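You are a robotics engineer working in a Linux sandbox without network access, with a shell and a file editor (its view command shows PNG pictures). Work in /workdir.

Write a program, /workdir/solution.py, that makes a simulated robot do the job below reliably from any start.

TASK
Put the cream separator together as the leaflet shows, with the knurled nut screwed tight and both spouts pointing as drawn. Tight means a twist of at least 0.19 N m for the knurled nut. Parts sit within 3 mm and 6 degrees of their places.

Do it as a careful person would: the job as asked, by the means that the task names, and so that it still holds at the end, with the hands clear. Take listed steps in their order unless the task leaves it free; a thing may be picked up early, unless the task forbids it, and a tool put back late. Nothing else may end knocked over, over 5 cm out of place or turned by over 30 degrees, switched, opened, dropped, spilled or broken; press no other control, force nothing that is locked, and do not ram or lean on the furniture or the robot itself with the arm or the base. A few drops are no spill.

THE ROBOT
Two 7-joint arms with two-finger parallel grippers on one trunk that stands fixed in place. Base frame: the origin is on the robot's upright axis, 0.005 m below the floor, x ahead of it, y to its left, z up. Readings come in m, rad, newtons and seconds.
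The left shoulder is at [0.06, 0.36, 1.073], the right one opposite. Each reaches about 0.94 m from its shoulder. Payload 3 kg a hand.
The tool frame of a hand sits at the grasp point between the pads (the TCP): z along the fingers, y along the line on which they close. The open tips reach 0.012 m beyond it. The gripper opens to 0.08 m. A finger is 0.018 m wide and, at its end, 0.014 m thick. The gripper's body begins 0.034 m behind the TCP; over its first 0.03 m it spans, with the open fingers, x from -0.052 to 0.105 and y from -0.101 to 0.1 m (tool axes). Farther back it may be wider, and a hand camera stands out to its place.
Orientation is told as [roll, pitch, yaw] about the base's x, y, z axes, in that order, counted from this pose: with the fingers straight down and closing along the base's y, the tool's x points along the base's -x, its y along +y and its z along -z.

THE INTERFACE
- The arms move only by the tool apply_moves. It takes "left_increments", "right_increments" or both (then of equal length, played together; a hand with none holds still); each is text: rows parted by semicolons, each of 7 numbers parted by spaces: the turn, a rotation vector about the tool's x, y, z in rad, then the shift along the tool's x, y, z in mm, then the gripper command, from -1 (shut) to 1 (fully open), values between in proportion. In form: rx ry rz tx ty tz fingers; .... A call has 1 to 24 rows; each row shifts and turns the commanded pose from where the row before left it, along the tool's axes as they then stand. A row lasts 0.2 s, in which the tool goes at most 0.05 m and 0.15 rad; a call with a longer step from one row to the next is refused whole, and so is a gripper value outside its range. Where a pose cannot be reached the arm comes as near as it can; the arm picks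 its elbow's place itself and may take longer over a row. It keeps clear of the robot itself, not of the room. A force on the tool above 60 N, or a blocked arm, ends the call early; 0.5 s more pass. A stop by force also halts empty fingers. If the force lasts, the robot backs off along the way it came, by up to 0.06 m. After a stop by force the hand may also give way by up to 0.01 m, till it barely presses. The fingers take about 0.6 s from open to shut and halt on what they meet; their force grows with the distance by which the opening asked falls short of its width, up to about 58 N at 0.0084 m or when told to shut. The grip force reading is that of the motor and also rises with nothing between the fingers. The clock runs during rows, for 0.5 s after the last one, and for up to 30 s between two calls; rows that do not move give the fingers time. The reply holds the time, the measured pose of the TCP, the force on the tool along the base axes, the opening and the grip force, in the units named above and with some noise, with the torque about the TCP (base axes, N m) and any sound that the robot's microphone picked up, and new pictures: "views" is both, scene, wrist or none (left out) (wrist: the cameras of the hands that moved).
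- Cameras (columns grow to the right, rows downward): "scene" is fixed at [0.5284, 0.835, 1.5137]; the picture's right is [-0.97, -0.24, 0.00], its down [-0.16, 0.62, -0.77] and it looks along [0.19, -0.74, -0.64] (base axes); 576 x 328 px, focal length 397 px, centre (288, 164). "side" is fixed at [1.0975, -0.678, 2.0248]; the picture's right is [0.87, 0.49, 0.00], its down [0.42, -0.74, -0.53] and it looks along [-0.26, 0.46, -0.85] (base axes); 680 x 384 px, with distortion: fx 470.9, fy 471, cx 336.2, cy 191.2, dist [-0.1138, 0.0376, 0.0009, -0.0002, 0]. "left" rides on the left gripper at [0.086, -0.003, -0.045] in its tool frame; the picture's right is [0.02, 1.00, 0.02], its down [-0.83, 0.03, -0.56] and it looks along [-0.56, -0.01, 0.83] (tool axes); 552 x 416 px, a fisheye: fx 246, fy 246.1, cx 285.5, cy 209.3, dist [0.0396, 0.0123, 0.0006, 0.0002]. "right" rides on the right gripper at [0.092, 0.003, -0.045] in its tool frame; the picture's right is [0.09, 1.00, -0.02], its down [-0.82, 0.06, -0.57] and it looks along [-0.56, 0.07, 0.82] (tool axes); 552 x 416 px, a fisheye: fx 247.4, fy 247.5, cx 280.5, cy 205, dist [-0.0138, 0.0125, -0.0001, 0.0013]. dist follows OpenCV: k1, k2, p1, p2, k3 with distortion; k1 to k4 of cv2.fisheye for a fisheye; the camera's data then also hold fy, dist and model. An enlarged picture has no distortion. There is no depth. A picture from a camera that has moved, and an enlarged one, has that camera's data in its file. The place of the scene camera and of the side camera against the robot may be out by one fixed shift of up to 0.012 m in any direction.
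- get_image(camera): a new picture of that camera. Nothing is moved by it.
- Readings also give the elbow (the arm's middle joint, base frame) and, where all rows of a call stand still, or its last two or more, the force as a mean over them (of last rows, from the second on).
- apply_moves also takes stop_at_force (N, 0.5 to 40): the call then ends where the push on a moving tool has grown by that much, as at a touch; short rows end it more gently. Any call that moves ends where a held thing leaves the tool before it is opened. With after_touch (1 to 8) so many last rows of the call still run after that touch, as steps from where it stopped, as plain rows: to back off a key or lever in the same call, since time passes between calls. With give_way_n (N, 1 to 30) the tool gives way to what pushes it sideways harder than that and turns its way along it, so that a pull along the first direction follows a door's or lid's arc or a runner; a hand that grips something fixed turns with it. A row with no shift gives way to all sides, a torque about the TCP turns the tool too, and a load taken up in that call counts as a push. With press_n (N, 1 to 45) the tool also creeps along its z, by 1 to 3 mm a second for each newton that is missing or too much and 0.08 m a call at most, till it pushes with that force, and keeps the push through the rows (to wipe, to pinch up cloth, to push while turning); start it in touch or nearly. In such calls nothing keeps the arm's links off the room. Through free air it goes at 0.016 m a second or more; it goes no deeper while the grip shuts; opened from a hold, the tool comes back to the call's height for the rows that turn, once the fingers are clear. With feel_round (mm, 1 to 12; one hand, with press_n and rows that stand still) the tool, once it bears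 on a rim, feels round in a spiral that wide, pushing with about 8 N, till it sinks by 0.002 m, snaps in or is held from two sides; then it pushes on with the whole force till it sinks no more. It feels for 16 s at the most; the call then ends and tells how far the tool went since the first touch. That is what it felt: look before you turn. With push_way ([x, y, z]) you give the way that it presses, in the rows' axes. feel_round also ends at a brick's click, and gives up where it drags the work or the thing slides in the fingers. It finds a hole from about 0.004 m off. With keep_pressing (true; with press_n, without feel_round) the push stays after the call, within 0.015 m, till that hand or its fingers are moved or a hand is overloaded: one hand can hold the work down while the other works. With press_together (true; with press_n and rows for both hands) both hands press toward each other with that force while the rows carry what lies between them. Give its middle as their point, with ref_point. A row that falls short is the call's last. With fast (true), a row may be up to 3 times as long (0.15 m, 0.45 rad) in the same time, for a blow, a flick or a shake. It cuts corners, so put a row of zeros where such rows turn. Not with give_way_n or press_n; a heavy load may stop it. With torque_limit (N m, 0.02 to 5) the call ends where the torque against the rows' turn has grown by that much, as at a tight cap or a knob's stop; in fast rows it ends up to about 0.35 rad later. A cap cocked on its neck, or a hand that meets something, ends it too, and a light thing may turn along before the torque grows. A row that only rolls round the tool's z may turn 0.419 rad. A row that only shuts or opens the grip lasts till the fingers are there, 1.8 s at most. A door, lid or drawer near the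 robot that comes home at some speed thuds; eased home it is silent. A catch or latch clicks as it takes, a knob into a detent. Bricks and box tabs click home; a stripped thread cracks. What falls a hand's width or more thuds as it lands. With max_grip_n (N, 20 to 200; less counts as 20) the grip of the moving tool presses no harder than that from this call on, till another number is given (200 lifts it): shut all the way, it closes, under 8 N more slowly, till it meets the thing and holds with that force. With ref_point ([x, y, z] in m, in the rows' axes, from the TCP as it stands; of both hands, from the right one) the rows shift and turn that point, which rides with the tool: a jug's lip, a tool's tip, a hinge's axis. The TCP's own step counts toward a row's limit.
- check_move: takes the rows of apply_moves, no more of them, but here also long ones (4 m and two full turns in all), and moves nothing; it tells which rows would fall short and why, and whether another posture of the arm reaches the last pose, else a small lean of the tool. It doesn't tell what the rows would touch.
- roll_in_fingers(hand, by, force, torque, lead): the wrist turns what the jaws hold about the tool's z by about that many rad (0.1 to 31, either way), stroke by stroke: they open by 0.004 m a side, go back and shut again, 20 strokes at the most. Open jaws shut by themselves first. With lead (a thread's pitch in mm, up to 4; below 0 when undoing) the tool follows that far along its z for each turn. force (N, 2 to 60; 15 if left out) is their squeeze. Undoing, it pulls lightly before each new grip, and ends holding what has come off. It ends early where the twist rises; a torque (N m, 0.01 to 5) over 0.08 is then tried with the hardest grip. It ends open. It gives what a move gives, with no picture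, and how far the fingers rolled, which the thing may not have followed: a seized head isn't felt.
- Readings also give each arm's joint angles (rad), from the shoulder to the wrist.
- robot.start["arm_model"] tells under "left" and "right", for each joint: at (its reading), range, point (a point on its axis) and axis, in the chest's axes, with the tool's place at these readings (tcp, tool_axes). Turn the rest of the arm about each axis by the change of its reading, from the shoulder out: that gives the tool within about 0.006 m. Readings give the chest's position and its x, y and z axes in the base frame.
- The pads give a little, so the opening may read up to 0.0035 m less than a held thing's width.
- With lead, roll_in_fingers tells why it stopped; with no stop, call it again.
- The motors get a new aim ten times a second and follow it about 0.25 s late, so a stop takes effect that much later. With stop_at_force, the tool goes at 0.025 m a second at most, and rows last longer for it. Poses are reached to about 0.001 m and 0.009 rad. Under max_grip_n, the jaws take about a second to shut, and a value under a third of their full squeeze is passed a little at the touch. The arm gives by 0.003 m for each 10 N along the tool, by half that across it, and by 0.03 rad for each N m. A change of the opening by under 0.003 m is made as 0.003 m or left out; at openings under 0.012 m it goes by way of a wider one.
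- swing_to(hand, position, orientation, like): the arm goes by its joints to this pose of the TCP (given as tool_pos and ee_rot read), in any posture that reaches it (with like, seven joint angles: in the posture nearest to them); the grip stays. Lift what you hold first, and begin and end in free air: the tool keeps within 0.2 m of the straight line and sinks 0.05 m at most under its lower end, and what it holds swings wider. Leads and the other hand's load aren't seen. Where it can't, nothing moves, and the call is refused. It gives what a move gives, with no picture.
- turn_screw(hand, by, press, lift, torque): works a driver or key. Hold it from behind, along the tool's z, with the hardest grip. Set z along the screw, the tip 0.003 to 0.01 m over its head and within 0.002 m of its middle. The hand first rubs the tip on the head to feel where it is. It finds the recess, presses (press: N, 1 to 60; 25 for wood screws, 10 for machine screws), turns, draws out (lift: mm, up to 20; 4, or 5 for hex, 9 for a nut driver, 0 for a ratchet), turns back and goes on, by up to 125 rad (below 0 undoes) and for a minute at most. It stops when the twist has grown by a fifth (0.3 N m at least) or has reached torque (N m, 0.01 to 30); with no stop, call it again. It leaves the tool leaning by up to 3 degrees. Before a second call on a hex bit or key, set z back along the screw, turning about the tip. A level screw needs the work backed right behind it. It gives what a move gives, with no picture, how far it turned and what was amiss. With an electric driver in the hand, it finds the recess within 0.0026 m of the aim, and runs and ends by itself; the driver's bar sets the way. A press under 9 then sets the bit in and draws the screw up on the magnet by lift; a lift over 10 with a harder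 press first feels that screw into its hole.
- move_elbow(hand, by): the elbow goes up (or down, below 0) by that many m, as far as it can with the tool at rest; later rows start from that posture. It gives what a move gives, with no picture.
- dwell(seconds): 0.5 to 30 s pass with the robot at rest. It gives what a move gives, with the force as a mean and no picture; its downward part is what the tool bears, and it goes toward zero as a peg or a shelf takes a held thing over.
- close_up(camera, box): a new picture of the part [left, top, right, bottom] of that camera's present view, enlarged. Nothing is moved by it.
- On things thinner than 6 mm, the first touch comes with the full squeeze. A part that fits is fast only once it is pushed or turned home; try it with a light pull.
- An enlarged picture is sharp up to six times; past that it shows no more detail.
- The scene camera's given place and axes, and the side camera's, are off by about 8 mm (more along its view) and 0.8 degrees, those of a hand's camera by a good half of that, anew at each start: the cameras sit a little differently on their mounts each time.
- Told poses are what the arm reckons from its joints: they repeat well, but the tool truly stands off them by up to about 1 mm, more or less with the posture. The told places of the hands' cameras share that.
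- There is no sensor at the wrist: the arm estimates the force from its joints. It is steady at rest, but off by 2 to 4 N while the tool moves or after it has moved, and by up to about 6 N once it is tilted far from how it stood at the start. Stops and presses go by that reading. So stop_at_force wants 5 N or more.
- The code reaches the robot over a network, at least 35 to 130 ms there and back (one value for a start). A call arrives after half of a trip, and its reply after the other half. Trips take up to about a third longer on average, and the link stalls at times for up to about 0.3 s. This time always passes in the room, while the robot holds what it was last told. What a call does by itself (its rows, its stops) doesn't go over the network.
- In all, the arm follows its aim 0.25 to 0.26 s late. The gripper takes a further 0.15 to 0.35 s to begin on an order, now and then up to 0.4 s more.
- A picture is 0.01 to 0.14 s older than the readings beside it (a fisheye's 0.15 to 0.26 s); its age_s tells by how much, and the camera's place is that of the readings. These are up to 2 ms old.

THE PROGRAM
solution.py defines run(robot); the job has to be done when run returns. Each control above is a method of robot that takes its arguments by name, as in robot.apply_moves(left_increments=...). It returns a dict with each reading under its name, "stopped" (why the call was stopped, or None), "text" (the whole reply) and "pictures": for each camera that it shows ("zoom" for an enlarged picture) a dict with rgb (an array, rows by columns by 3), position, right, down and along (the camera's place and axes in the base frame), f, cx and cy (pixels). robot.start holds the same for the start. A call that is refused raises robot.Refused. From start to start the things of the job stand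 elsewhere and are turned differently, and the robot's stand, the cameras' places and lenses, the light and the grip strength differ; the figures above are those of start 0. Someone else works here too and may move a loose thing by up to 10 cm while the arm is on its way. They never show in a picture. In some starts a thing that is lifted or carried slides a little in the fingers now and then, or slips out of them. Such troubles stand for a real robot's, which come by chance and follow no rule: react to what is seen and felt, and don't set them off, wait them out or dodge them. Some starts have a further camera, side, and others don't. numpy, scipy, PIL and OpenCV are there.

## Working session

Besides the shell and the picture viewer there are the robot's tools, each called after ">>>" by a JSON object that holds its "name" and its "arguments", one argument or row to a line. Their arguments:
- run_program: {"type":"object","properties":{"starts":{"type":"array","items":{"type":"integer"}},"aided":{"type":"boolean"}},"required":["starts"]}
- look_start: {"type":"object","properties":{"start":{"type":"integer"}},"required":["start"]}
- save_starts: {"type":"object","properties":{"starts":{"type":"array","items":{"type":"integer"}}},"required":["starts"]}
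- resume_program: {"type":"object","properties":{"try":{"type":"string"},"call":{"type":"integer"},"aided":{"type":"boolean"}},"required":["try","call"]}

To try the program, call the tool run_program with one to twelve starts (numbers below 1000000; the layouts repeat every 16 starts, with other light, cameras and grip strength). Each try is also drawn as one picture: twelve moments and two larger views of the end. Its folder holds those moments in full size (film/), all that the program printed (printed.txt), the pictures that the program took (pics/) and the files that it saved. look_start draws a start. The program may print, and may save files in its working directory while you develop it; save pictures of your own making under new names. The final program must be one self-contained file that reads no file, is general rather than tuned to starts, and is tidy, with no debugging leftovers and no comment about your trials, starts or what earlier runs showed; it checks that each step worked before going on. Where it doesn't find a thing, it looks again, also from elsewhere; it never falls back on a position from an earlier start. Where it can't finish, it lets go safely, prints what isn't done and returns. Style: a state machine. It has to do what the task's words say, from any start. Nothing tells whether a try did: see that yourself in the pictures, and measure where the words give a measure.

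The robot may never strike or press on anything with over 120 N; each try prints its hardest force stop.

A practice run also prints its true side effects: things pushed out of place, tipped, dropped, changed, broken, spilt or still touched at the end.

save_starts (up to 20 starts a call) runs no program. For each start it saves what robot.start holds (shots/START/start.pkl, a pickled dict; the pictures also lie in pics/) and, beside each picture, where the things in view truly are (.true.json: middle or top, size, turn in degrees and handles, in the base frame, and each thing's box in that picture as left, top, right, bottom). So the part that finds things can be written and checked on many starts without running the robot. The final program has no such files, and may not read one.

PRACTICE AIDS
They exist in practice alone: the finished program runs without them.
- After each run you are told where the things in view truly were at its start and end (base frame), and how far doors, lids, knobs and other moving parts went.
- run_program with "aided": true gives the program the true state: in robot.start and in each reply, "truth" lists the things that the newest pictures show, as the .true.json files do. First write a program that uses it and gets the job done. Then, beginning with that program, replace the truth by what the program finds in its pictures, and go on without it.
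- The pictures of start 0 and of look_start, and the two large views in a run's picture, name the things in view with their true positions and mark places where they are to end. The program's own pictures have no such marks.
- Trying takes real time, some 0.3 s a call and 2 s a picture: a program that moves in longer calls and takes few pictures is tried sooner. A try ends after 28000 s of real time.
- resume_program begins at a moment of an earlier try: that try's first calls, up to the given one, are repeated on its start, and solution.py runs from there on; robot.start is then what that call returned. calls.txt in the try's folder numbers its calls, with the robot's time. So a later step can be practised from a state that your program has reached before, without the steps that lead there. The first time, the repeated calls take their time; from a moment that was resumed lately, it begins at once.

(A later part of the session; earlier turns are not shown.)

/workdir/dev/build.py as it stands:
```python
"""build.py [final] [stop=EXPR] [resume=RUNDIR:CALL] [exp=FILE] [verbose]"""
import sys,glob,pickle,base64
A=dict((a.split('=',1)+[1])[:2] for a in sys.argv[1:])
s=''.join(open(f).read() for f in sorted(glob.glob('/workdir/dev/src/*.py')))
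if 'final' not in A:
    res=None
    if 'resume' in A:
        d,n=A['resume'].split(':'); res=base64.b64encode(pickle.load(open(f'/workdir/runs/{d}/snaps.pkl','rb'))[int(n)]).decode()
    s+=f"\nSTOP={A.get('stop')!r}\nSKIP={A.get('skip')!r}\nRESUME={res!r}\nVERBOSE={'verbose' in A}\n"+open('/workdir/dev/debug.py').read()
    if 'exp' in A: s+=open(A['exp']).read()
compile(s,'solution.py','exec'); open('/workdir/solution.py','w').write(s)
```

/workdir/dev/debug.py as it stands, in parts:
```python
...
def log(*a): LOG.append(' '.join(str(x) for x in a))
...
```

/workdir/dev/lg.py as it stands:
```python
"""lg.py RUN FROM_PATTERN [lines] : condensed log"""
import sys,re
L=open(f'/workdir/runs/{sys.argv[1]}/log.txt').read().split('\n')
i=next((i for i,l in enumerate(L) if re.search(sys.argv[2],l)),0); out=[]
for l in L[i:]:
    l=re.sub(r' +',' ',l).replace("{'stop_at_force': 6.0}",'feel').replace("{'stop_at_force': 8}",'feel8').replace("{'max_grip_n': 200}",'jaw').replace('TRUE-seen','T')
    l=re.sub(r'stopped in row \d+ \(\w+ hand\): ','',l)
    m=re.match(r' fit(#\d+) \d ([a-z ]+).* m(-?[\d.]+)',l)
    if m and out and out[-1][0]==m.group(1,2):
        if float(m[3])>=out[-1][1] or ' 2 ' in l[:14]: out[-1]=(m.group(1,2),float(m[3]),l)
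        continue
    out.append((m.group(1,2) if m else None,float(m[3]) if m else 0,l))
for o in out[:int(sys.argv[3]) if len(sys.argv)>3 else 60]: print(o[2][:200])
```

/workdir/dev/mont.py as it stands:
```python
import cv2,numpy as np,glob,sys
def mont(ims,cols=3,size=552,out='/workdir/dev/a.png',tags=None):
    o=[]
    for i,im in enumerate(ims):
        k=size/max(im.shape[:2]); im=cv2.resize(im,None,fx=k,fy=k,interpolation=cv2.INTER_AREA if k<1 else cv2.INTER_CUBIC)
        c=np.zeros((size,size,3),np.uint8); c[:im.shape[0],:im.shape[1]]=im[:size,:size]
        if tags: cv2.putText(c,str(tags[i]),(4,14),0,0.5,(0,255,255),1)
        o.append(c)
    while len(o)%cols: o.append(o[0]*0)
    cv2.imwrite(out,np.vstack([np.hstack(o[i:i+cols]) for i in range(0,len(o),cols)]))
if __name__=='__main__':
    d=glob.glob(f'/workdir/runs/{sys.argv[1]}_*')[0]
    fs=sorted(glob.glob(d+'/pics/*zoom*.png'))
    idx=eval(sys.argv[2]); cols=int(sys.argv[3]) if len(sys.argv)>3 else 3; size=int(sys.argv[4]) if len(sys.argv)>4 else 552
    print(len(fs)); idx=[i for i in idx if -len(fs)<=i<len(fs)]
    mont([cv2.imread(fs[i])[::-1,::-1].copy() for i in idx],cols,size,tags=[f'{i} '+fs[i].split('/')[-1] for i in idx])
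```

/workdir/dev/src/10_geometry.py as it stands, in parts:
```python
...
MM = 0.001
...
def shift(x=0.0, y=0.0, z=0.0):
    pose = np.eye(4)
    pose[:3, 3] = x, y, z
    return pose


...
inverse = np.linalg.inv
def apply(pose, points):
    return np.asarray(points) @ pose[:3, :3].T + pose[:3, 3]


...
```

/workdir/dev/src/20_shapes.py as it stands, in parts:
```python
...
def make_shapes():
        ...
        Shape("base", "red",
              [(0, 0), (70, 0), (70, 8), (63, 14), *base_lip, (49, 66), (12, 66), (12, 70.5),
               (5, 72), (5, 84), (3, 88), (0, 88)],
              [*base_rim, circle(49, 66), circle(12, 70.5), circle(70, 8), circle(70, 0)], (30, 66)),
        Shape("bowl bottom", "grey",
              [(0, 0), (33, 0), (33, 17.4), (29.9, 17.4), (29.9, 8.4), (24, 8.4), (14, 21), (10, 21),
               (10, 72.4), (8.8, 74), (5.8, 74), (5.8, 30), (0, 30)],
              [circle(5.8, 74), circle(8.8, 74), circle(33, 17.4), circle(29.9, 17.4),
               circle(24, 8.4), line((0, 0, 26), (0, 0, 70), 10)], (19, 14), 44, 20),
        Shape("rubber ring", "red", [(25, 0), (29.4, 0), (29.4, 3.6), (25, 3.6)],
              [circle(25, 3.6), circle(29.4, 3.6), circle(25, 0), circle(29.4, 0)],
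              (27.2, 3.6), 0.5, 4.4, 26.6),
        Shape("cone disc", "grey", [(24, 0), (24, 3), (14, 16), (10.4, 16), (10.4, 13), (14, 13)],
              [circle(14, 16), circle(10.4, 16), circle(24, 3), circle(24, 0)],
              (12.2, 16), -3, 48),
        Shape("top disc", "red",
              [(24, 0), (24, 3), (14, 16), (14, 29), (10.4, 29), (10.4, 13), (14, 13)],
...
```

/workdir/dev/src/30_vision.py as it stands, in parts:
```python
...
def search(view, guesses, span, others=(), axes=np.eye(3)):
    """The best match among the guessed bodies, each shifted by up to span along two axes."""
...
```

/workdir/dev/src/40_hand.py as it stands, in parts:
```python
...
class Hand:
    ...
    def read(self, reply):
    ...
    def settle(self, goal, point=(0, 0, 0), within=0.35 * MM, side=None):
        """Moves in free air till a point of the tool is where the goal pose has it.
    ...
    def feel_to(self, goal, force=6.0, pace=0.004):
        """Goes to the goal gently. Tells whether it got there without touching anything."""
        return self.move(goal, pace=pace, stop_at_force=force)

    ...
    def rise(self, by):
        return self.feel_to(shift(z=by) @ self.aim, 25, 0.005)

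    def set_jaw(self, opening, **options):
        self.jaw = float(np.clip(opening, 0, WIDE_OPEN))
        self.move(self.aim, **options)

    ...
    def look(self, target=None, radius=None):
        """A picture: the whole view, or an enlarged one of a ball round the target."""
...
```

>>> {"name": "resume_program", "arguments": {
  "try": "036_start20",
  "call": 81,
  "aided": true
}}

```text
start 20: the program ran to its end; ended at 423 s after 240 calls; force stops 0; side effects: none; picture: runs/042_start20/film.png
truly, at the start (base frame, m): bowl bottom middle [0.802, -0.149, 0.766], turned -74.0 degrees; rubber ring middle [0.659, -0.235, 0.751]; cone disc middle [0.592, -0.162, 0.756], turned -86.0 degrees; cone disc middle [0.59, -0.234, 0.756], turned 134.0 degrees; cone disc middle [0.588, -0.305, 0.756], turned 61.0 degrees; cone disc middle [0.587, -0.377, 0.756], turned 67.0 degrees; top disc middle [0.661, -0.164, 0.763], turned -118.0 degrees; bowl hood middle [0.596, -0.041, 0.754], turned -68.0 degrees; milk spout middle [0.864, -0.318, 0.755], turned -55.0 degrees; cream spout middle [0.645, 0.304, 0.748], turned 57.0 degrees; float chamber middle [0.786, 0.108, 0.753], turned -65.0 degrees; float middle [0.67, 0.101, 0.745], turned -91.0 degrees; milk tank middle [0.783, 0.288, 0.768], turned -94.0 degrees; tap plug middle [0.658, -0.359, 0.779], turned 159.0 degrees; knurled nut middle [0.647, -0.301, 0.746], turned -72.0 degrees; drying board middle [0.624, -0.27, 0.748], turned -91.0 degrees
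truly, at the end (base frame, m): bowl bottom middle [0.82, -0.135, 0.766], turned -75.0 degrees; rubber ring middle [0.659, -0.235, 0.751]; cone disc middle [0.592, -0.162, 0.756], turned -86.0 degrees; cone disc middle [0.59, -0.234, 0.756], turned 134.0 degrees; cone disc middle [0.588, -0.305, 0.756], turned 61.0 degrees; cone disc middle [0.587, -0.377, 0.756], turned 67.0 degrees; top disc middle [0.661, -0.164, 0.763], turned -118.0 degrees; bowl hood middle [0.596, -0.041, 0.754], turned -68.0 degrees; milk spout middle [0.864, -0.318, 0.755], turned -55.0 degrees; cream spout middle [0.645, 0.304, 0.748], turned 57.0 degrees; float chamber middle [0.786, 0.108, 0.753], turned -65.0 degrees; float middle [0.67, 0.101, 0.745], turned -91.0 degrees; milk tank middle [0.783, 0.288, 0.768], turned -94.0 degrees; tap plug middle [0.658, -0.359, 0.779], turned 159.0 degrees; knurled nut middle [0.647, -0.301, 0.746], turned -72.0 degrees; drying board middle [0.624, -0.27, 0.748], turned -91.0 degrees
dz -8 16:18.3 -6:19.0 20:17.8 15:18.5 19:17.9 -18:18.2 -6:19.0 -19:18.1 10:18.7 -8:18.9 10:18.9 0:19.0 -13:18.6 -15:18.5 -0:19.0 -20:17.9 -0:19.0 1:19.0 -3:19.0 7:18.9 8:18.9 -0:19.0 21:17.7 21:17.8 -11:18.7 9:18.9 2:19.0 -7:18.9 -19:18.1 22:17.7
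dz 0 12:18.6 19:17.9 -19:17.9 -6:19.0 12:18.6 -10:18.9 17:18.3 16:18.3 -20:17.9 -17:18.2 10:18.7 21:17.7 5:19.0 22:17.5 -5:19.0 -16:18.5 -7:18.9 2:19.0 -7:18.9 -12:18.6 3:19.0 11:18.7 -10:18.9 15:18.3 8:18.9 -13:18.6 -20:17.9 -16:18.3 -6:18.9 -5:19.0
done 0, real 260 s
```

```bash
cd /workdir; cat > dev/y1.py <<'E'
def run(robot):
    def go(*rows,**k): return robot.apply_moves(right_increments=";".join(" ".join(map(str,r)) for r in rows),**k)
    g=robot.start['right_opening']/.04-1
    for pre in PRE:
        if pre: go((*pre,g))
        o=go((0,0,0,0,0,0,-1),max_grip_n=40)['right_opening']
        r=go((0,0,0,0,0,0,g),max_grip_n=200)
        t=[t for t in robot.get_image(camera='right')['truth'] if t['name']=='bowl bottom'][0]
        off=sum((a-b)**2 for a,b in zip(t['centre'][:2],r['right_tool_pos']))**.5
        hook=off>.004 or r['right_opening']<.03
        print(pre,o,r['right_ee_rot'],r['right_tool_pos'],'HOOK'*hook)
        if hook: return
E
(cat dev/y1.py; echo "PRE=[(0,0,0,0,0,8),0,0,(0,0,0,0,0,-4),0,(0,0,0,0,0,-2),0,(0,0,0,0,0,-2),0,0,0,(0,0,0,0,0,-1),0,0,(0,0,0,0,0,-1),0,0]") > solution.py
```

```text
(no output)
```

>>> {"name": "resume_program", "arguments": {
  "try": "036_start20",
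  "call": 85,
  "aided": true
}}

```text
start 20: the program ran to its end; ended at 190 s after 31 calls; force stops 0; side effects: sep bowl is still touched; picture: runs/043_start20/film.png
truly, at the start (base frame, m): bowl bottom middle [0.802, -0.149, 0.766], turned -74.0 degrees; rubber ring middle [0.659, -0.235, 0.751]; cone disc middle [0.592, -0.162, 0.756], turned -86.0 degrees; cone disc middle [0.59, -0.234, 0.756], turned 134.0 degrees; cone disc middle [0.588, -0.305, 0.756], turned 61.0 degrees; cone disc middle [0.587, -0.377, 0.756], turned 67.0 degrees; top disc middle [0.661, -0.164, 0.763], turned -118.0 degrees; bowl hood middle [0.596, -0.041, 0.754], turned -68.0 degrees; milk spout middle [0.864, -0.318, 0.755], turned -55.0 degrees; cream spout middle [0.645, 0.304, 0.748], turned 57.0 degrees; float chamber middle [0.786, 0.108, 0.753], turned -65.0 degrees; float middle [0.67, 0.101, 0.745], turned -91.0 degrees; milk tank middle [0.783, 0.288, 0.768], turned -94.0 degrees; tap plug middle [0.658, -0.359, 0.779], turned 159.0 degrees; knurled nut middle [0.647, -0.301, 0.746], turned -72.0 degrees; drying board middle [0.624, -0.27, 0.748], turned -91.0 degrees
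truly, at the end (base frame, m): bowl bottom middle [0.797, -0.157, 0.767], turned -74.0 degrees; rubber ring middle [0.659, -0.235, 0.751]; cone disc middle [0.592, -0.162, 0.756], turned -86.0 degrees; cone disc middle [0.59, -0.234, 0.756], turned 134.0 degrees; cone disc middle [0.588, -0.305, 0.756], turned 61.0 degrees; cone disc middle [0.587, -0.377, 0.756], turned 67.0 degrees; top disc middle [0.661, -0.164, 0.763], turned -118.0 degrees; bowl hood middle [0.596, -0.041, 0.754], turned -68.0 degrees; milk spout middle [0.864, -0.318, 0.755], turned -55.0 degrees; cream spout middle [0.645, 0.304, 0.748], turned 57.0 degrees; float chamber middle [0.786, 0.108, 0.753], turned -65.0 degrees; float middle [0.67, 0.101, 0.745], turned -91.0 degrees; milk tank middle [0.783, 0.288, 0.768], turned -94.0 degrees; tap plug middle [0.658, -0.359, 0.779], turned 159.0 degrees; knurled nut middle [0.647, -0.301, 0.746], turned -72.0 degrees; drying board middle [0.624, -0.27, 0.748], turned -91.0 degrees
(0, 0, 0, 0, 0, 8) 0.0185 [0.003, 0.004, 2.359] [0.8015, -0.1491, 0.7771] 
0 0.0183 [0.003, 0.002, 2.359] [0.8015, -0.149, 0.7771] 
0 0.0183 [0.003, 0.002, 2.359] [0.8014, -0.149, 0.7771] 
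(0, 0, 0, 0, 0, -4) 0.0183 [0.003, 0.002, 2.359] [0.8009, -0.149, 0.7812] 
0 0.0183 [0.003, 0.002, 2.359] [0.8009, -0.149, 0.7812] 
(0, 0, 0, 0, 0, -2) 0.0183 [0.003, 0.002, 2.358] [0.8011, -0.1489, 0.7833] 
0 0.0183 [0.005, 0.002, 2.358] [0.8011, -0.1488, 0.7832] 
(0, 0, 0, 0, 0, -2) 0.0183 [-0.002, 0.005, 2.358] [0.8007, -0.149, 0.7847] 
0 0.0179 [0.002, 0.004, 2.358] [0.801, -0.1501, 0.7852] HOOK
```

```bash
cd /workdir; cat > dev/y2.py <<'E'
def run(robot):
    def go(*rows,**k): return robot.apply_moves(right_increments=";".join(" ".join(map(str,r)) for r in rows),**k)
    g=robot.start['right_opening']/.04-1; z0=robot.start['right_tool_pos'][2]; at=0; out=[]
    for z in ZS:
        go((0,0,0,0,0,at-z-3,g),(0,0,0,0,0,0,g),(0,0,0,0,0,3,g)); at=z
        o=go((0,0,0,0,0,0,-1),max_grip_n=40)['right_opening']
        r=go((0,0,0,0,0,0,g),max_grip_n=200)
        t=[t for t in robot.get_image(camera='right')['truth'] if t['name']=='bowl bottom'][0]
        off=sum((a-b)**2 for a,b in zip(t['centre'][:2],r['right_tool_pos']))**.5
        hook=off>.005 or r['right_opening']<.03
        out.append('%.1f:%.1f'%((r['right_tool_pos'][2]-z0)*1e3,o*1e3)+'HOOK'*hook)
        if hook: break
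    print(*out)
E
(cat dev/y2.py; echo "ZS=[-10+.3*i for i in range(27)]+[12-.3*i for i in range(50)]") > solution.py
```

```text
(no output)
```

>>> {"name": "resume_program", "arguments": {
  "try": "036_start20",
  "call": 85,
  "aided": true
}}

```text
start 20: the program ran to its end; ended at 430 s after 276 calls; force stops 0; side effects: sep bowl is still touched; picture: runs/044_start20/film.png
truly, at the start (base frame, m): bowl bottom middle [0.802, -0.149, 0.766], turned -74.0 degrees; rubber ring middle [0.659, -0.235, 0.751]; cone disc middle [0.592, -0.162, 0.756], turned -86.0 degrees; cone disc middle [0.59, -0.234, 0.756], turned 134.0 degrees; cone disc middle [0.588, -0.305, 0.756], turned 61.0 degrees; cone disc middle [0.587, -0.377, 0.756], turned 67.0 degrees; top disc middle [0.661, -0.164, 0.763], turned -118.0 degrees; bowl hood middle [0.596, -0.041, 0.754], turned -68.0 degrees; milk spout middle [0.864, -0.318, 0.755], turned -55.0 degrees; cream spout middle [0.645, 0.304, 0.748], turned 57.0 degrees; float chamber middle [0.786, 0.108, 0.753], turned -65.0 degrees; float middle [0.67, 0.101, 0.745], turned -91.0 degrees; milk tank middle [0.783, 0.288, 0.768], turned -94.0 degrees; tap plug middle [0.658, -0.359, 0.779], turned 159.0 degrees; knurled nut middle [0.647, -0.301, 0.746], turned -72.0 degrees; drying board middle [0.624, -0.27, 0.748], turned -91.0 degrees
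truly, at the end (base frame, m): bowl bottom middle [0.808, -0.144, 0.766], turned -67.0 degrees; rubber ring middle [0.659, -0.235, 0.751]; cone disc middle [0.592, -0.162, 0.756], turned -86.0 degrees; cone disc middle [0.59, -0.234, 0.756], turned 134.0 degrees; cone disc middle [0.588, -0.305, 0.756], turned 61.0 degrees; cone disc middle [0.587, -0.377, 0.756], turned 67.0 degrees; top disc middle [0.661, -0.164, 0.763], turned -118.0 degrees; bowl hood middle [0.596, -0.041, 0.754], turned -68.0 degrees; milk spout middle [0.864, -0.318, 0.755], turned -55.0 degrees; cream spout middle [0.645, 0.304, 0.748], turned 57.0 degrees; float chamber middle [0.786, 0.108, 0.753], turned -65.0 degrees; float middle [0.67, 0.101, 0.745], turned -91.0 degrees; milk tank middle [0.783, 0.288, 0.768], turned -94.0 degrees; tap plug middle [0.658, -0.359, 0.779], turned 159.0 degrees; knurled nut middle [0.647, -0.301, 0.746], turned -72.0 degrees; drying board middle [0.624, -0.27, 0.748], turned -91.0 degrees
-10.0:18.5 -9.8:18.5 -9.1:18.5 -9.1:18.3 -8.3:18.3 -7.7:18.3 -7.8:18.3 -7.6:18.3 -7.6:18.3 -6.6:18.3 -6.5:18.3 -5.9:18.3 -6.0:18.3 -5.9:18.3 -5.1:18.3 -5.0:18.2 -4.7:18.2 -4.7:18.2 -4.4:18.2 -3.7:18.2 -3.6:18.2 -3.1:18.2 -3.2:18.2 -2.7:18.2 -2.3:18.2 -2.6:18.2 -2.2:18.2 12.5:17.9 12.6:17.9 12.3:17.9 11.8:17.8 11.4:17.8 11.4:17.8 10.5:17.8 10.4:17.8 10.5:17.8 9.5:17.8 9.2:17.7 9.3:17.7 8.5:17.9 8.2:17.8 8.4:17.5 7.9:17.5 7.6:17.5 6.9:17.5 7.0:17.5 6.4:17.5 6.6:17.5 6.2:17.5 5.6:17.5 5.7:17.5 5.4:17.5 4.8:17.5 4.3:17.5 4.0:17.5 3.8:17.5 3.5:17.5 3.5:17.5 3.1:17.5 2.6:17.5 2.7:17.5 2.3:17.5 1.5:17.5 1.3:17.5 1.4:17.5 1.0:17.5 1.1:17.5 0.7:17.5 0.6:17.3HOOK
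```

>>> {"name": "resume_program", "arguments": {
  "try": "036_start21",
  "call": 78,
  "aided": true
}}

```text
start 21: the program ran to its end; ended at 419 s after 308 calls; force stops 0; side effects: the hand isn't clear of sep bowl; picture: runs/045_start21/film.png
truly, at the start (base frame, m): bowl bottom middle [0.751, -0.285, 0.783], turned -137.0 degrees; rubber ring middle [0.551, -0.433, 0.768]; cone disc middle [0.496, -0.358, 0.774], turned -102.0 degrees; cone disc middle [0.489, -0.427, 0.774], turned -109.0 degrees; cone disc middle [0.482, -0.496, 0.774], turned -102.0 degrees; cone disc middle [0.475, -0.565, 0.774], turned 77.0 degrees; top disc middle [0.562, -0.364, 0.78], turned -168.0 degrees; bowl hood middle [0.592, -0.056, 0.772], turned -100.0 degrees; milk spout middle [0.66, 0.17, 0.773], turned -125.0 degrees; cream spout middle [0.781, -0.479, 0.766], turned 54.0 degrees; float chamber middle [0.844, 0.001, 0.77], turned -124.0 degrees; float middle [0.695, -0.008, 0.763], turned -90.0 degrees; milk tank middle [0.843, 0.18, 0.785], turned -91.0 degrees; tap plug middle [0.568, -0.562, 0.796], turned 147.0 degrees; knurled nut middle [0.54, -0.514, 0.764], turned -92.0 degrees; drying board middle [0.519, -0.465, 0.766], turned -96.0 degrees
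truly, at the end (base frame, m): bowl bottom middle [0.751, -0.285, 0.783], turned -138.0 degrees; rubber ring middle [0.551, -0.433, 0.768]; cone disc middle [0.496, -0.358, 0.774], turned -102.0 degrees; cone disc middle [0.489, -0.427, 0.774], turned -109.0 degrees; cone disc middle [0.482, -0.496, 0.774], turned -102.0 degrees; cone disc middle [0.475, -0.565, 0.774], turned 77.0 degrees; top disc middle [0.562, -0.364, 0.78], turned -168.0 degrees; bowl hood middle [0.592, -0.056, 0.772], turned -100.0 degrees; milk spout middle [0.66, 0.17, 0.773], turned -125.0 degrees; cream spout middle [0.781, -0.479, 0.766], turned 54.0 degrees; float chamber middle [0.844, 0.001, 0.77], turned -124.0 degrees; float middle [0.695, -0.008, 0.763], turned -90.0 degrees; milk tank middle [0.843, 0.18, 0.785], turned -91.0 degrees; tap plug middle [0.568, -0.562, 0.796], turned 147.0 degrees; knurled nut middle [0.54, -0.514, 0.764], turned -92.0 degrees; leaflet middle [0.996, -0.111, 0.877], turned -103.0 degrees
-10.4:18.6 -9.1:18.6 -8.9:18.6 -8.8:18.6 -8.6:18.6 -8.6:18.6 -8.2:18.6 -8.3:18.6 -7.9:18.6 -7.3:18.6 -7.4:18.6 -6.8:18.6 -6.1:18.6 -6.5:18.6 -6.2:18.6 -5.6:18.6 -4.7:18.6 -5.0:18.6 -4.6:18.6 -4.3:18.6 -3.9:18.6 -3.7:18.6 -3.6:18.6 -3.3:18.6 -2.3:18.6 -2.0:18.6 -2.1:18.6 12.1:18.2 11.7:17.9 11.4:18.2 10.8:18.2 10.6:18.2 10.6:18.2 10.6:18.2 10.1:18.2 9.9:18.2 9.5:18.2 8.7:18.2 8.6:18.2 8.6:18.2 8.0:18.6 8.0:18.6 7.3:18.6 7.1:18.6 6.8:18.6 6.8:18.6 6.3:18.6 6.3:18.6 5.8:18.6 5.2:18.6 5.0:18.6 5.1:18.6 4.9:18.6 4.1:18.6 4.2:18.6 3.6:18.6 3.6:18.6 2.9:18.6 2.9:18.6 2.5:18.6 2.0:18.6 2.2:18.6 1.5:18.6 1.5:18.6 1.4:18.6 0.6:18.6 0.1:18.6 0.2:18.6 0.1:18.6 -0.6:18.6 -0.6:18.6 -0.8:18.6 -0.8:18.6 -1.8:18.6 -2.3:18.6 -2.4:18.6 -2.7:18.6
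```

```bash
cd /workdir/dev; sed -i 's/(19, 14), 44, 20)/(19, 14), 37, 20)/' src/20_shapes.py; for s in 17 18 26 19; do echo == $s; python3 lg.py 036_start$s "choose rubber" 24 | grep -v "^@" | sed '/PRINT/q' | cut -c1-150; done; python3 lg.py 036_start17 "PRINT" 14 | cut -c1-150
```

```text
== 17
 grip right yaw 7 lean 0.00 reach 0.142 room 0.014
 fit#104 1 rubber ring [ 694.7 -195.4 768.3] h0.0 t0.0 m0.73 T [ 0.3 0.4 -0.2] yaw None tilt None z 0.771
 fit#106 2 rubber ring [ 694.8 -195.4 768.2] h0.0 t0.0 m0.64 T [ 0.2 0.4 -0.1] yaw None tilt None z 0.771
 #109 feel8 [ 698.3 -222.9 781.5] F [-2.4, -0.3, 1.8] Tz 0.04 o 0.0171 0.1 
 #110 jaw [ 698.3 -223. 781.2] F [-2.4, -0.5, 1.8] Tz 0.04 o 0.0043 0.1 
 #111 {'stop_at_force': 25} [ 698.8 -223.1 811.2] F [-3.3, -1.7, -0.6] Tz -0.05 o 0.0043 0.1 
 in hand: shift [0. 0. 0.] turn [0. 0. 0.]
 #114 feel [757.1 -15. 858.2] F [-2.4, 1.9, 1.2] Tz -0.17 o 0.0043 0.1 
 #117 jaw [756.6 -14.2 859.6] F [-1.2, -0.9, 0.9] Tz -0.26 o 0.0084 0.2 
 fit#120 1 rubber ring [744.2 17.3 830.9] h9.2 t2.3 m0.34 T [ -49.2 -212.3 -62.8] yaw None tilt None z 0.771
 fit#122 2 rubber ring [744.2 17.2 830.8] h9.2 t2.2 m0.27 T [ -49.3 -212.2 -62.7] yaw None tilt None z 0.771
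 fit#124 1 rubber ring [747.2 17.8 831. ] h17.1 t12.6 m0.32 T [ -51.8 -212.8 -62.8] yaw None tilt None z 0.771
 #126 feel [703.7 -1.7 855.7] F [-1.3, -0.6, 2.4] Tz 0.1 o 0.0 32.4 
 #129 feel [710.4 0.3 856.5] F [-1.6, -2.1, 0.2] Tz -0.06 o 0.0 32.3 
 fit#132 1 rubber ring [745.9 17.9 827.9] h16.8 t3.5 m0.36 T [ -50.8 -212.9 -59.8] yaw None tilt None z 0.771
== 18
 grip right yaw -8 lean 0.00 reach 0.126 room 0.015
 fit#108 1 rubber ring [ 700.6 -126.9 766.6] h0.0 t0.0 m0.71 T [ 0.4 -0.1 -0.5] yaw None tilt None z 0.769
 fit#110 2 rubber ring [ 700.3 -126.9 766.9] h0.0 t0.0 m0.50 T [ 0.7 -0.1 -0.9] yaw None tilt None z 0.769
 #112 feel8 [ 696.9 -154.9 780.8] F [0.2, -0.4, 1.5] Tz -0.03 o 0.0165 0.2 
 #113 jaw [ 696.9 -154.9 780.8] F [0.2, -0.5, 1.7] Tz -0.03 o 0.0033 0.2 
 #114 {'stop_at_force': 25} [ 697.2 -155.5 810.5] F [-0.5, 0.5, 1.4] Tz -0.17 o 0.0033 0.1 
 in hand: shift [0. 0. 0.] turn [ 0. -0. 0.]
 #117 feel [714.4 64.5 860.6] F [-0.1, 0.4, 1.8] Tz -0.03 o 0.0033 0.0 
 #121 jaw [713.9 65.3 859.7] F [0.2, -0.2, 1.9] Tz -0.07 o 0.0083 0.0 
 fit#124 1 rubber ring [712.1 99.1 830.3] h9.3 t2.3 m0.39 T [ -19.2 -253.1 -68.2] yaw None tilt None z 0.772
 fit#126 2 rubber ring [712.2 99.3 830.2] h8.3 t2.1 m0.25 T [ -19.3 -253.3 -68.1] yaw None tilt None z 0.772
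 fit#128 3 rubber ring [712.4 100.2 827.4] h-1.0 t3.4 m0.56 T [ -19.5 -254.3 -65.3] yaw None tilt None z 0.772
 #131 feel [683.2 65.9 855.7] F [-0.7, 0.0, 1.6] Tz -0.02 o 0.0 51.1 
 #137 feel [686.2 69.6 856.2] F [-0.6, -0.8, 1.6] Tz -0.2 o 0.0 50.9 
 fit#140 1 rubber ring [712.3 99.9 829. ] h8.8 t0.9 m0.29 T [ -19.3 -253.9 -67. ] yaw None tilt None z 0.772
== 26
 grip right yaw 15 lean 0.00 reach 0.143 room 0.016
 fit#123 1 rubber ring [ 701.3 -376.2 754.1] h0.0 t0.0 m0.74 T [0.7 0.2 0. ] yaw None tilt None z 0.757
 fit#125 2 rubber ring [ 701.2 -376.3 754.3] h0.0 t0.0 m0.64 T [ 0.8 0.3 -0.2] yaw None tilt None z 0.757
 #128 feel8 [ 708.2 -403.7 767. ] F [1.5, -0.5, 0.5] Tz 0.09 o 0.0163 0.0 
 #129 jaw [ 708.1 -403.7 767.3] F [1.2, -0.8, 1.0] Tz 0.09 o 0.0027 0.5 
 #130 {'stop_at_force': 25} [ 708.3 -403.6 796.8] F [0.1, -1.0, -1.9] Tz 0.15 o 0.0027 0.2 
 in hand: shift [0. 0. 0.] turn [-0. 0. 0.]
 #134 feel [ 773. -153.4 846.6] F [0.3, 0.6, -1.2] Tz 0.32 o 0.0027 0.1 
 #136 jaw [ 773. -153.6 846.3] F [-0.5, 0.1, -2.4] Tz 0.3 o 0.0075 0.1 
 fit#139 1 rubber ring [ 760. -124.6 813.7] h21.5 t7.0 m0.19 T [ -53.8 -273.5 -64.6] yaw None tilt None z 0.759
 fit#141 2 rubber ring [ 755.2 -124.1 819. ] h15.7 t1.1 m0.12 T [ -49.2 -273.8 -69.9] yaw None tilt None z 0.759
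 fit#143 3 rubber ring [ 755.3 -124.4 816.5] h12.2 t1.4 m0.30 T [ -49.3 -273.6 -67.4] yaw None tilt None z 0.759
 #146 feel [ 710.7 -129.3 843.2] F [-0.8, -1.6, -0.2] Tz 0.06 o 0.0 30.8 
 #148 feel [ 716.6 -128.5 842.9] F [0.2, -0.8, 0.1] Tz 0.22 o 0.0 30.7 
 fit#151 1 rubber ring [ 753.8 -122.6 814.3] h16.8 t3.5 m0.19 T [ -47.9 -275.4 -65.2] yaw None tilt None z 0.759
== 19
 grip right yaw 150 lean 0.00 reach 0.204 room 0.013
 fit#95 1 rubber ring [ 655.6 -249.8 766.8] h0.0 t0.0 m0.86 T [ 0.4 -0.2 -0.5] yaw None tilt None z 0.769
 fit#97 2 rubber ring [ 655.4 -249.5 766.1] h0.0 t0.0 m0.60 T [ 0.6 -0.5 0.2] yaw None tilt None z 0.769
 #100 feel8 [ 643.1 -271.8 778.5] F [1.3, -0.2, 0.4] Tz 0.08 o 0.0164 0.1 
 #101 jaw [ 643. -271.9 778.3] F [1.1, -0.4, 0.5] Tz 0.08 o 0.0032 0.0 
 #102 {'stop_at_force': 25} [ 643.2 -271.7 808.5] F [0.9, -1.8, 0.6] Tz -0.15 o 0.0032 0.1 
 in hand: shift [0. 0. 0.] turn [ 0. -0. -0.]
 #106 feel [715.8 -77.2 849.6] F [-0.1, -0.5, -0.3] Tz -0.1 o 0.0032 0.6 
 #110 jaw [715.4 -77.8 850. ] F [-0.9, -0.4, -0.7] Tz -0.06 o 0.008 0.1 
 fit#113 1 rubber ring [724.9 -47.4 825.3] h15.5 t1.3 m0.74 T [-0.9 0.3 -1. ] yaw None tilt None z 0.827
 grip right yaw 30 lean 0.00 reach 0.225 room 0.011
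 fit#115 1 cone disc [ 596.3 -171.3 766.1] h0.0 t0.0 m0.83 T [-0.3 0.3 -0.7] yaw 55.0 tilt 0 z [0.766, 0.781]
 fit#117 2 cone disc [ 596.3 -171.2 766.1] h0.0 t0.0 m0.78 T [-0.3 0.2 -0.7] yaw 55.0 tilt 0 z [0.766, 0.781]
 #122 feel8 [ 595.7 -172. 776.2] F [0.1, -0.8, 1.0] Tz 0.11 o 0.0619 0.0 
PRINT check: the rubber ring isn't seen on its seat
@235 t466 r510 finish rubber ring right
PRINT Not done: the rubber ring isn't in its place.
PRINT Not done: the cone disc isn't in its place.
PRINT Not done: the cone disc isn't in its place.
PRINT Not done: the cone disc isn't in its place.
PRINT Not done: the cone disc isn't in its place.
PRINT Not done: the top disc isn't in its place.
PRINT Not done: the bowl hood isn't in its place.
PRINT Not done: the knurled nut isn't in its place.
PRINT Not done: the milk spout isn't in its place.
PRINT Not done: the cream spout isn't in its place.
PRINT Not done: the float chamber isn't in its place.
PRINT Not done: the float isn't in its place.
```

```bash
cd /workdir/dev; python3 - <<'E'
import glob,re,os
for f in sorted(glob.glob('/workdir/runs/0[23]*/log.txt')):
    L=open(f).read(); sc=re.search(r'true scale ([\d.]+)',L)
    m=re.search(r'fit#\d+ 2 rubber ring \[(.*?)\].*?TRUE-seen \[(.*?)\].*\n@\d+ .* take rubber ring (\w+)\n.*\n.*200\} \[(.*?)\].* o ([\d.]+) ([\d.]+)',L)
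    if not m: continue
    rest=L[m.end():]; nxt=re.findall(r'@\d+ \S+ \S+ (\w+ \w+)',rest); 
    i=[k for k,x in enumerate(nxt) if x.startswith('check')]
    print(f[14:25],sc and sc[1],'tips %.1f'%(float(m[4].split()[2])-12.3-float(m[1].split()[2])-float(m[2].split()[2])),m[5],m[6],nxt[i[0]+1:i[0]+2] if i else '')
E
grep -n "" x1.py | tail -8 | cut -c1-200; ls ../runs | grep -E "01[1-9]" | tr '\n' ' '
```

```text
034_start16 0.997 tips -1.6 0.0034 0.5 ['choose cone']
034_start22 0.923 tips -0.7 0.0029 0.3 ['choose cone']
036_start17 1.050 tips 0.8 0.0043 0.1 ['tuck_ring rubber']
036_start18 1.073 tips 2.5 0.0033 0.2 ['tuck_ring rubber']
036_start19 0.953 tips -0.3 0.0032 0.0 ['choose cone']
036_start25 0.983 tips 1.1 0.0028 0.5 ['choose cone']
036_start26 1.063 tips 0.9 0.0027 0.5 ['tuck_ring rubber']
21:    CUR['dump'](job,'lower'); log('call',spy.n)
22:    assert hand.feel_to(end,6)
23:    hand.settle(end,(0,0,TIP))
24:    hand.look(apply(bowl.drawing,UP*25),0.045); tr()
25:    hand.set_jaw(0.009)
26:    hand.look(apply(bowl.drawing,UP*25),0.045); tr()
27:    hand.move(hand.aim@shift(z=-0.06),pace=0.02)
28:    hand.look(apply(bowl.drawing,UP*25),0.045); tr()
011_start0 012_start0 013_start0 014_start0 015_start0 016_start0 017_start0 018_start0 019_start0 
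```

```bash
cd /workdir/dev; cat > x6.py <<'E'
def experiment(job, spy):
    hand,part,grip=job.hand,job.part,job.grip
    tool=shift(z=-.002)@grip.tool
    for w in (3.4,2.6,1.8,1.0,0):
        hand.settle(shift(z=.01)@tool); hand.feel_to(tool,8)
        hand.set_jaw(w*MM,max_grip_n=200 if w else 20); o=(hand.opening,hand.reply['right_grip_force'])
        hand.rise(.03); hand.look(apply(hand.pose,(0,0.027,0.015)),0.045)
        print(w,o,hand.opening,[(apply(inverse(hand.pose),t['centre'])*1e3) for t in spy.last if t['name']=='rubber ring'])
        hand.feel_to(tool,8); hand.set_jaw(grip.opening,max_grip_n=200)
    hand.rise(.03); hand.look(part.middle,.045)
E
python3 build.py resume=036_start17:106 exp=x6.py
```

```text
(no output)
```

>>> {"name": "resume_program", "arguments": {
  "try": "036_start17",
  "call": 106,
  "aided": true
}}

```text
start 17: the program ran to its end; ended at 242 s after 40 calls; force stops 0; side effects: the hand isn't clear of sep plug; picture: runs/046_start17/film.png
truly, at the start (base frame, m): bowl bottom middle [0.602, 0.013, 0.787], turned -122.0 degrees; rubber ring middle [0.695, -0.195, 0.77]; cone disc middle [0.608, -0.133, 0.777], turned 74.0 degrees; cone disc middle [0.622, -0.211, 0.777], turned -114.0 degrees; cone disc middle [0.636, -0.288, 0.777], turned -59.0 degrees; cone disc middle [0.65, -0.366, 0.777], turned 59.0 degrees; top disc middle [0.682, -0.12, 0.783], turned -108.0 degrees; bowl hood middle [0.892, -0.082, 0.775], turned -118.0 degrees; milk spout middle [0.838, 0.407, 0.776], turned -124.0 degrees; cream spout middle [0.884, -0.233, 0.767], turned 90.0 degrees; float chamber middle [0.851, 0.121, 0.772], turned -118.0 degrees; float middle [0.613, 0.094, 0.764], turned -50.0 degrees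; milk tank middle [0.653, 0.322, 0.789], turned -128.0 degrees; tap plug middle [0.724, -0.352, 0.802], turned 161.0 degrees; knurled nut middle [0.691, -0.289, 0.765], turned 69.0 degrees; drying board middle [0.666, -0.243, 0.768], turned -80.0 degrees
truly, at the end (base frame, m): bowl bottom middle [0.745, 0.018, 0.863], turned -96.0 degrees; rubber ring middle [0.696, -0.197, 0.77]; cone disc middle [0.608, -0.133, 0.777], turned 74.0 degrees; cone disc middle [0.622, -0.21, 0.777], turned -114.0 degrees; cone disc middle [0.636, -0.288, 0.777], turned -59.0 degrees; cone disc middle [0.65, -0.366, 0.777], turned 59.0 degrees; top disc middle [0.682, -0.119, 0.783], turned -108.0 degrees; bowl hood middle [0.892, -0.082, 0.775], turned -118.0 degrees; milk spout middle [0.838, 0.407, 0.776], turned -124.0 degrees; cream spout middle [0.884, -0.233, 0.767], turned 90.0 degrees; float chamber middle [0.851, 0.121, 0.772], turned -118.0 degrees; float middle [0.613, 0.094, 0.764], turned -50.0 degrees; milk tank middle [0.653, 0.322, 0.789], turned -128.0 degrees; tap plug middle [0.724, -0.352, 0.802], turned 161.0 degrees; knurled nut middle [0.691, -0.289, 0.765], turned 69.0 degrees; drying board middle [0.666, -0.242, 0.768], turned -80.0 degrees
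3.4 (0.0043, 0.1) 0.0043 [array([-0.3, 28.6, 39.5])]
2.6 (0.0026, 0.4) 0.0026 [array([-1.1, 21.9, 23.3])]
1.8 (0.0017, 2.4) 0.0017 [array([-2.2, 22.2, 21.1])]
1.0 (0.0, 35.6) 0.0 [array([-2.4, 22.7, 20.4])]
0 (0.0, 30.5) 0.0 [array([-1.4, 22. , 20.1])]
done 1, real 95 s
```

```bash
cd /workdir/dev; python3 show.py 046_start17 "range(999)" 3 420 raw
```

```text
(no output)
```

View /workdir/dev/a.png

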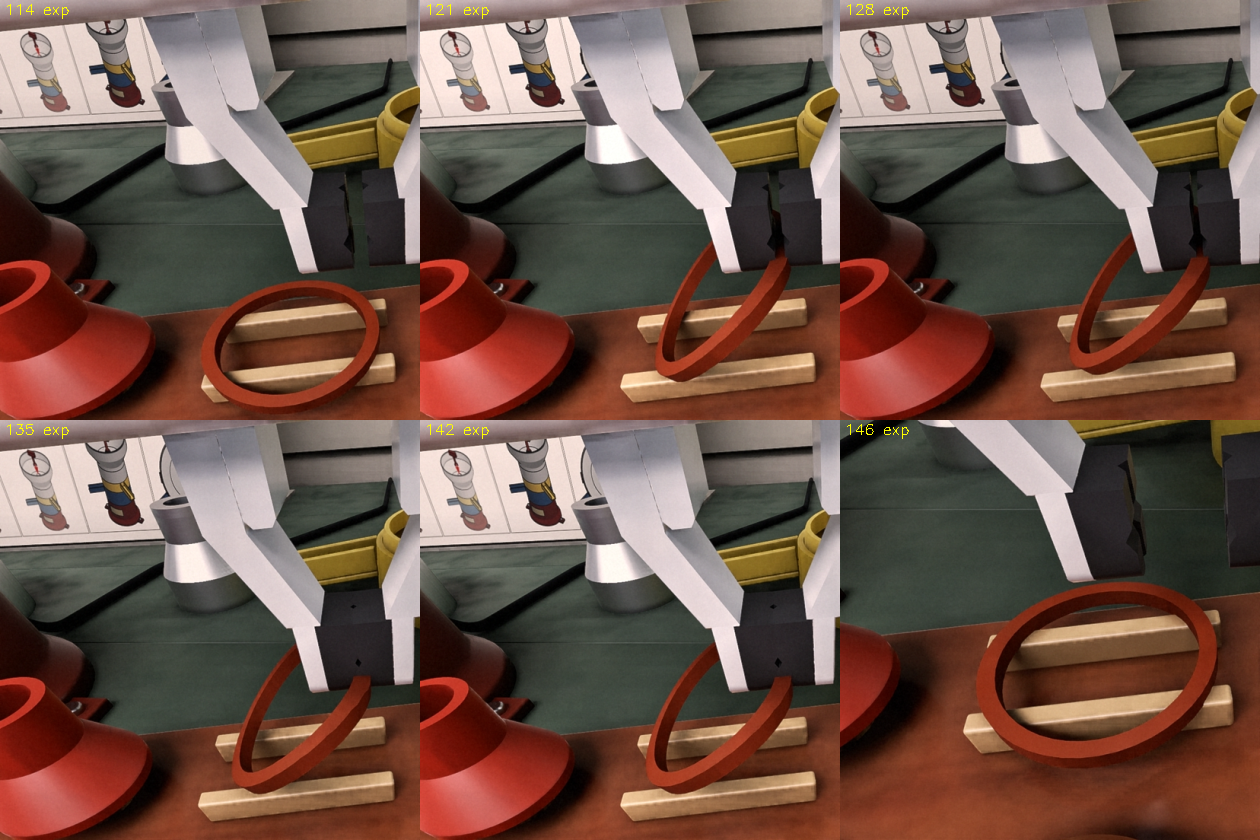

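```bash
cd /workdir/dev; python3 lg.py 036_start19 "line_up knurled" 34 | cut -c1-230; python3 lg.py 036_start19 "line_up float [lr]" 22 | cut -c1-170
```

```text
@254 t432 r607 line_up knurled nut right
 fit#255 1 knurled nut [726.3 -48.9 910.7] h11.6 t0.2 m0.63 T [-0.3 0.9 -0.4] yaw -118.0 tilt 0 z [0.91, 0.922]
 fit#256 1 bowl bottom [724.8 -48.5 816.7] h12.8 t0.0 m0.80 T [0.2 0.5 0. ] yaw -92.0 tilt 0 z [0.816, 0.887]
 in hand: shift [0. 0.1 0.3] turn [-0.2 0.2 0.7]
@256 t432 r611 lower knurled nut right
 #260 {'stop_at_force': 6} [724.6 -48. 895.6] F [1.6, 0.3, 2.7] Tz 0.09 o 0.0297 35.0 touch
@260 t438 r630 let_go knurled nut right
 #261 jaw [724.6 -48. 895.6] F [1.7, 0.1, 2.8] Tz 0.09 o 0.0437 0.1 
 #262 {'stop_at_force': 25} [724.6 -48.4 944.9] F [1.6, -0.8, -0.7] Tz 0.0 o 0.0437 0.0 
@262 t442 r676 screw knurled nut right
 #264 feel [724.6 -48.2 893.4] F [0.9, -0.2, 1.3] Tz 0.14 o 0.0437 0.1 
 #270 roll_in_fingers {'hand': 'right', 'by': 31, 'force': 25, 'torque': 0.32, 'lead': 1.5} [725.5 -47.9 891.9] F [-0.2, -0.4, 1.3] Tz -0.06 o 0.0486 0.0 fingers rolled: 18.5 | strokes: 7
 #271 {'stop_at_force': 25} [725.3 -48.2 932. ] F [2.0, -0.2, 0.3] Tz -0.08 o 0.0444 0.1 
PRINT screw: the knurled nut didn't come tight
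@271 t529 r886 recover knurled nut right
 #273 {'stop_at_force': 25} [ 725.1 -48.4 1011.3] F [1.0, -0.4, -1.2] Tz -0.13 o 0.0486 0.0 
@273 t534 r889 look_for knurled nut right
 fit#275 1 knurled nut [725.1 -48.7 876.9] h7.2 t0.5 m0.51 T [-0.1 0.6 0.3] yaw -98.0 tilt 0 z [0.877, 0.888]
 knurled nut [726.3 -48.9 910.7] h11.6 t0.2 m0.84 T [ -1.3 0.9 -33.4] yaw -98.0 tilt 0 z [0.877, 0.888]
@275 t538 r893 check knurled nut right
 fit#277 1 knurled nut [725.1 -48.6 877. ] h7.7 t0.3 m0.50 T [-0.1 0.6 0.3] yaw -98.0 tilt 0 z [0.877, 0.888]
@277 t540 r897 choose milk spout right
 grip left yaw 82 lean 0.00 reach 0.188 room 0.013
@277 t540 r897 approach milk spout right
 fit#281 1 milk spout [614.3 285.7 747.2] h-74.0 t0.0 m0.75 T [ 0.8 -0.8 0. ] yaw -74.0 tilt 0 z [0.748, 0.797]
 fit#283 2 milk spout [614.4 285.7 747. ] h-74.0 t0.0 m0.72 T [ 0.7 -0.7 0.2] yaw -74.0 tilt 0 z [0.748, 0.797]
@283 t555 r910 take milk spout left
 #286 feel8 [665.1 279. 799.3] F [-3.0, -0.8, -1.0] Tz 0.06 o 0.0238 0.0 
 #287 jaw [665.1 278.9 799.3] F [-2.8, -1.0, -1.0] Tz 0.06 o 0.0073 66.9 
 #288 {'stop_at_force': 25} [665.2 278.7 830.2] F [-3.4, -0.6, -4.3] Tz -0.19 o 0.0073 67.0 
@288 t563 r917 carry milk spout left
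@290 t570 r925 line_up milk spout left
 fit#291 1 milk spout [722.9 -48. 910.8] h117.4 t0.7 m0.61 T [0. 0.4 0.5] yaw 117.0 tilt 1 z [0.91, 0.962]
 fit#291 1 base [724. -47.6 748. ] h0.0 t0.0 m0.46 
@358 t700 r1097 line_up float left
 fit#359 1 float [724.4 -47.3 950.5] h-2.3 t3.4 m0.51 T [ 3.5 -0.7 -2.8] yaw -100.0 tilt 0 z [0.947, 0.977]
 fit#360 1 float chamber [724.3 -47.7 882.5] h-17.2 t0.0 m0.74 T [ 0.7 -0.3 0.6] yaw -88.0 tilt 0 z [0.883, 0.927]
 in hand: shift [ 0.6 0.7 -1.5] turn [-1.2 -3.5 0.1]
@360 t700 r1100 lower float left
 #366 {'stop_at_force': 6} [725.6 -48.7 924.5] F [-2.2, -2.9, 0.5] Tz 0.05 o 0.0123 34.3 touch
 #367 {'stop_at_force': 12} [726.7 -49.2 923.8] F [-3.1, -2.7, 9.9] Tz -0.03 o 0.0123 34.7 
 #368 {'press_n': 10, 'push_way': [-0.06129465611614011, 0.020357225173365474, 0.9979120945829068], 'feel_round': 3} [727.6 -46.7 923.4] F [-2.2, -1.0, 7.9] Tz -0.04 o 0.
 #369 {'stop_at_force': 12} [727.7 -47.1 923.1] F [-5.2, -1.1, 17.1] Tz -0.06 o 0.0123 34.9 
 #370 {'press_n': 10, 'push_way': [-0.05597073525575546, 0.018969074430780764, 0.9982521980993427], 'feel_round': 3} [728.2 -44. 922.8] F [-2.7, -1.3, 7.2] Tz 0.01 o 0.01
PRINT lower: the float didn't go down onto its seat
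@370 t746 r1223 recover float left
 #371 {'stop_at_force': 25} [727.3 -44. 996.9] F [0.3, -2.3, -2.5] Tz -0.16 o 0.0123 34.8 
@371 t750 r1229 carry float left
@372 t754 r1233 line_up float left
 fit#373 1 float [725.2 -46. 941.6] h73.6 t0.5 m0.70 T [0.9 1.1 0.1] yaw -23.0 tilt 1 z [0.941, 0.971]
 fit#374 1 float chamber [726.8 -47.6 882.5] h-17.2 t0.0 m0.75 T [0.2 0.6 0.6] yaw -92.0 tilt 0 z [0.883, 0.927]
 in hand: shift [-2.6 0.5 1.6] turn [-0.5 -4.4 -0.1]
@374 t754 r1237 lower float left
 #380 {'stop_at_force': 6} [727.6 -48.5 923.4] F [-0.7, -1.8, 0.8] Tz -0.11 o 0.0123 34.8 touch
@380 t764 r1248 let_go float left
 #381 jaw [727.5 -48.5 923.3] F [-0.3, -1.6, 0.1] Tz -0.13 o 0.0255 0.1 
```

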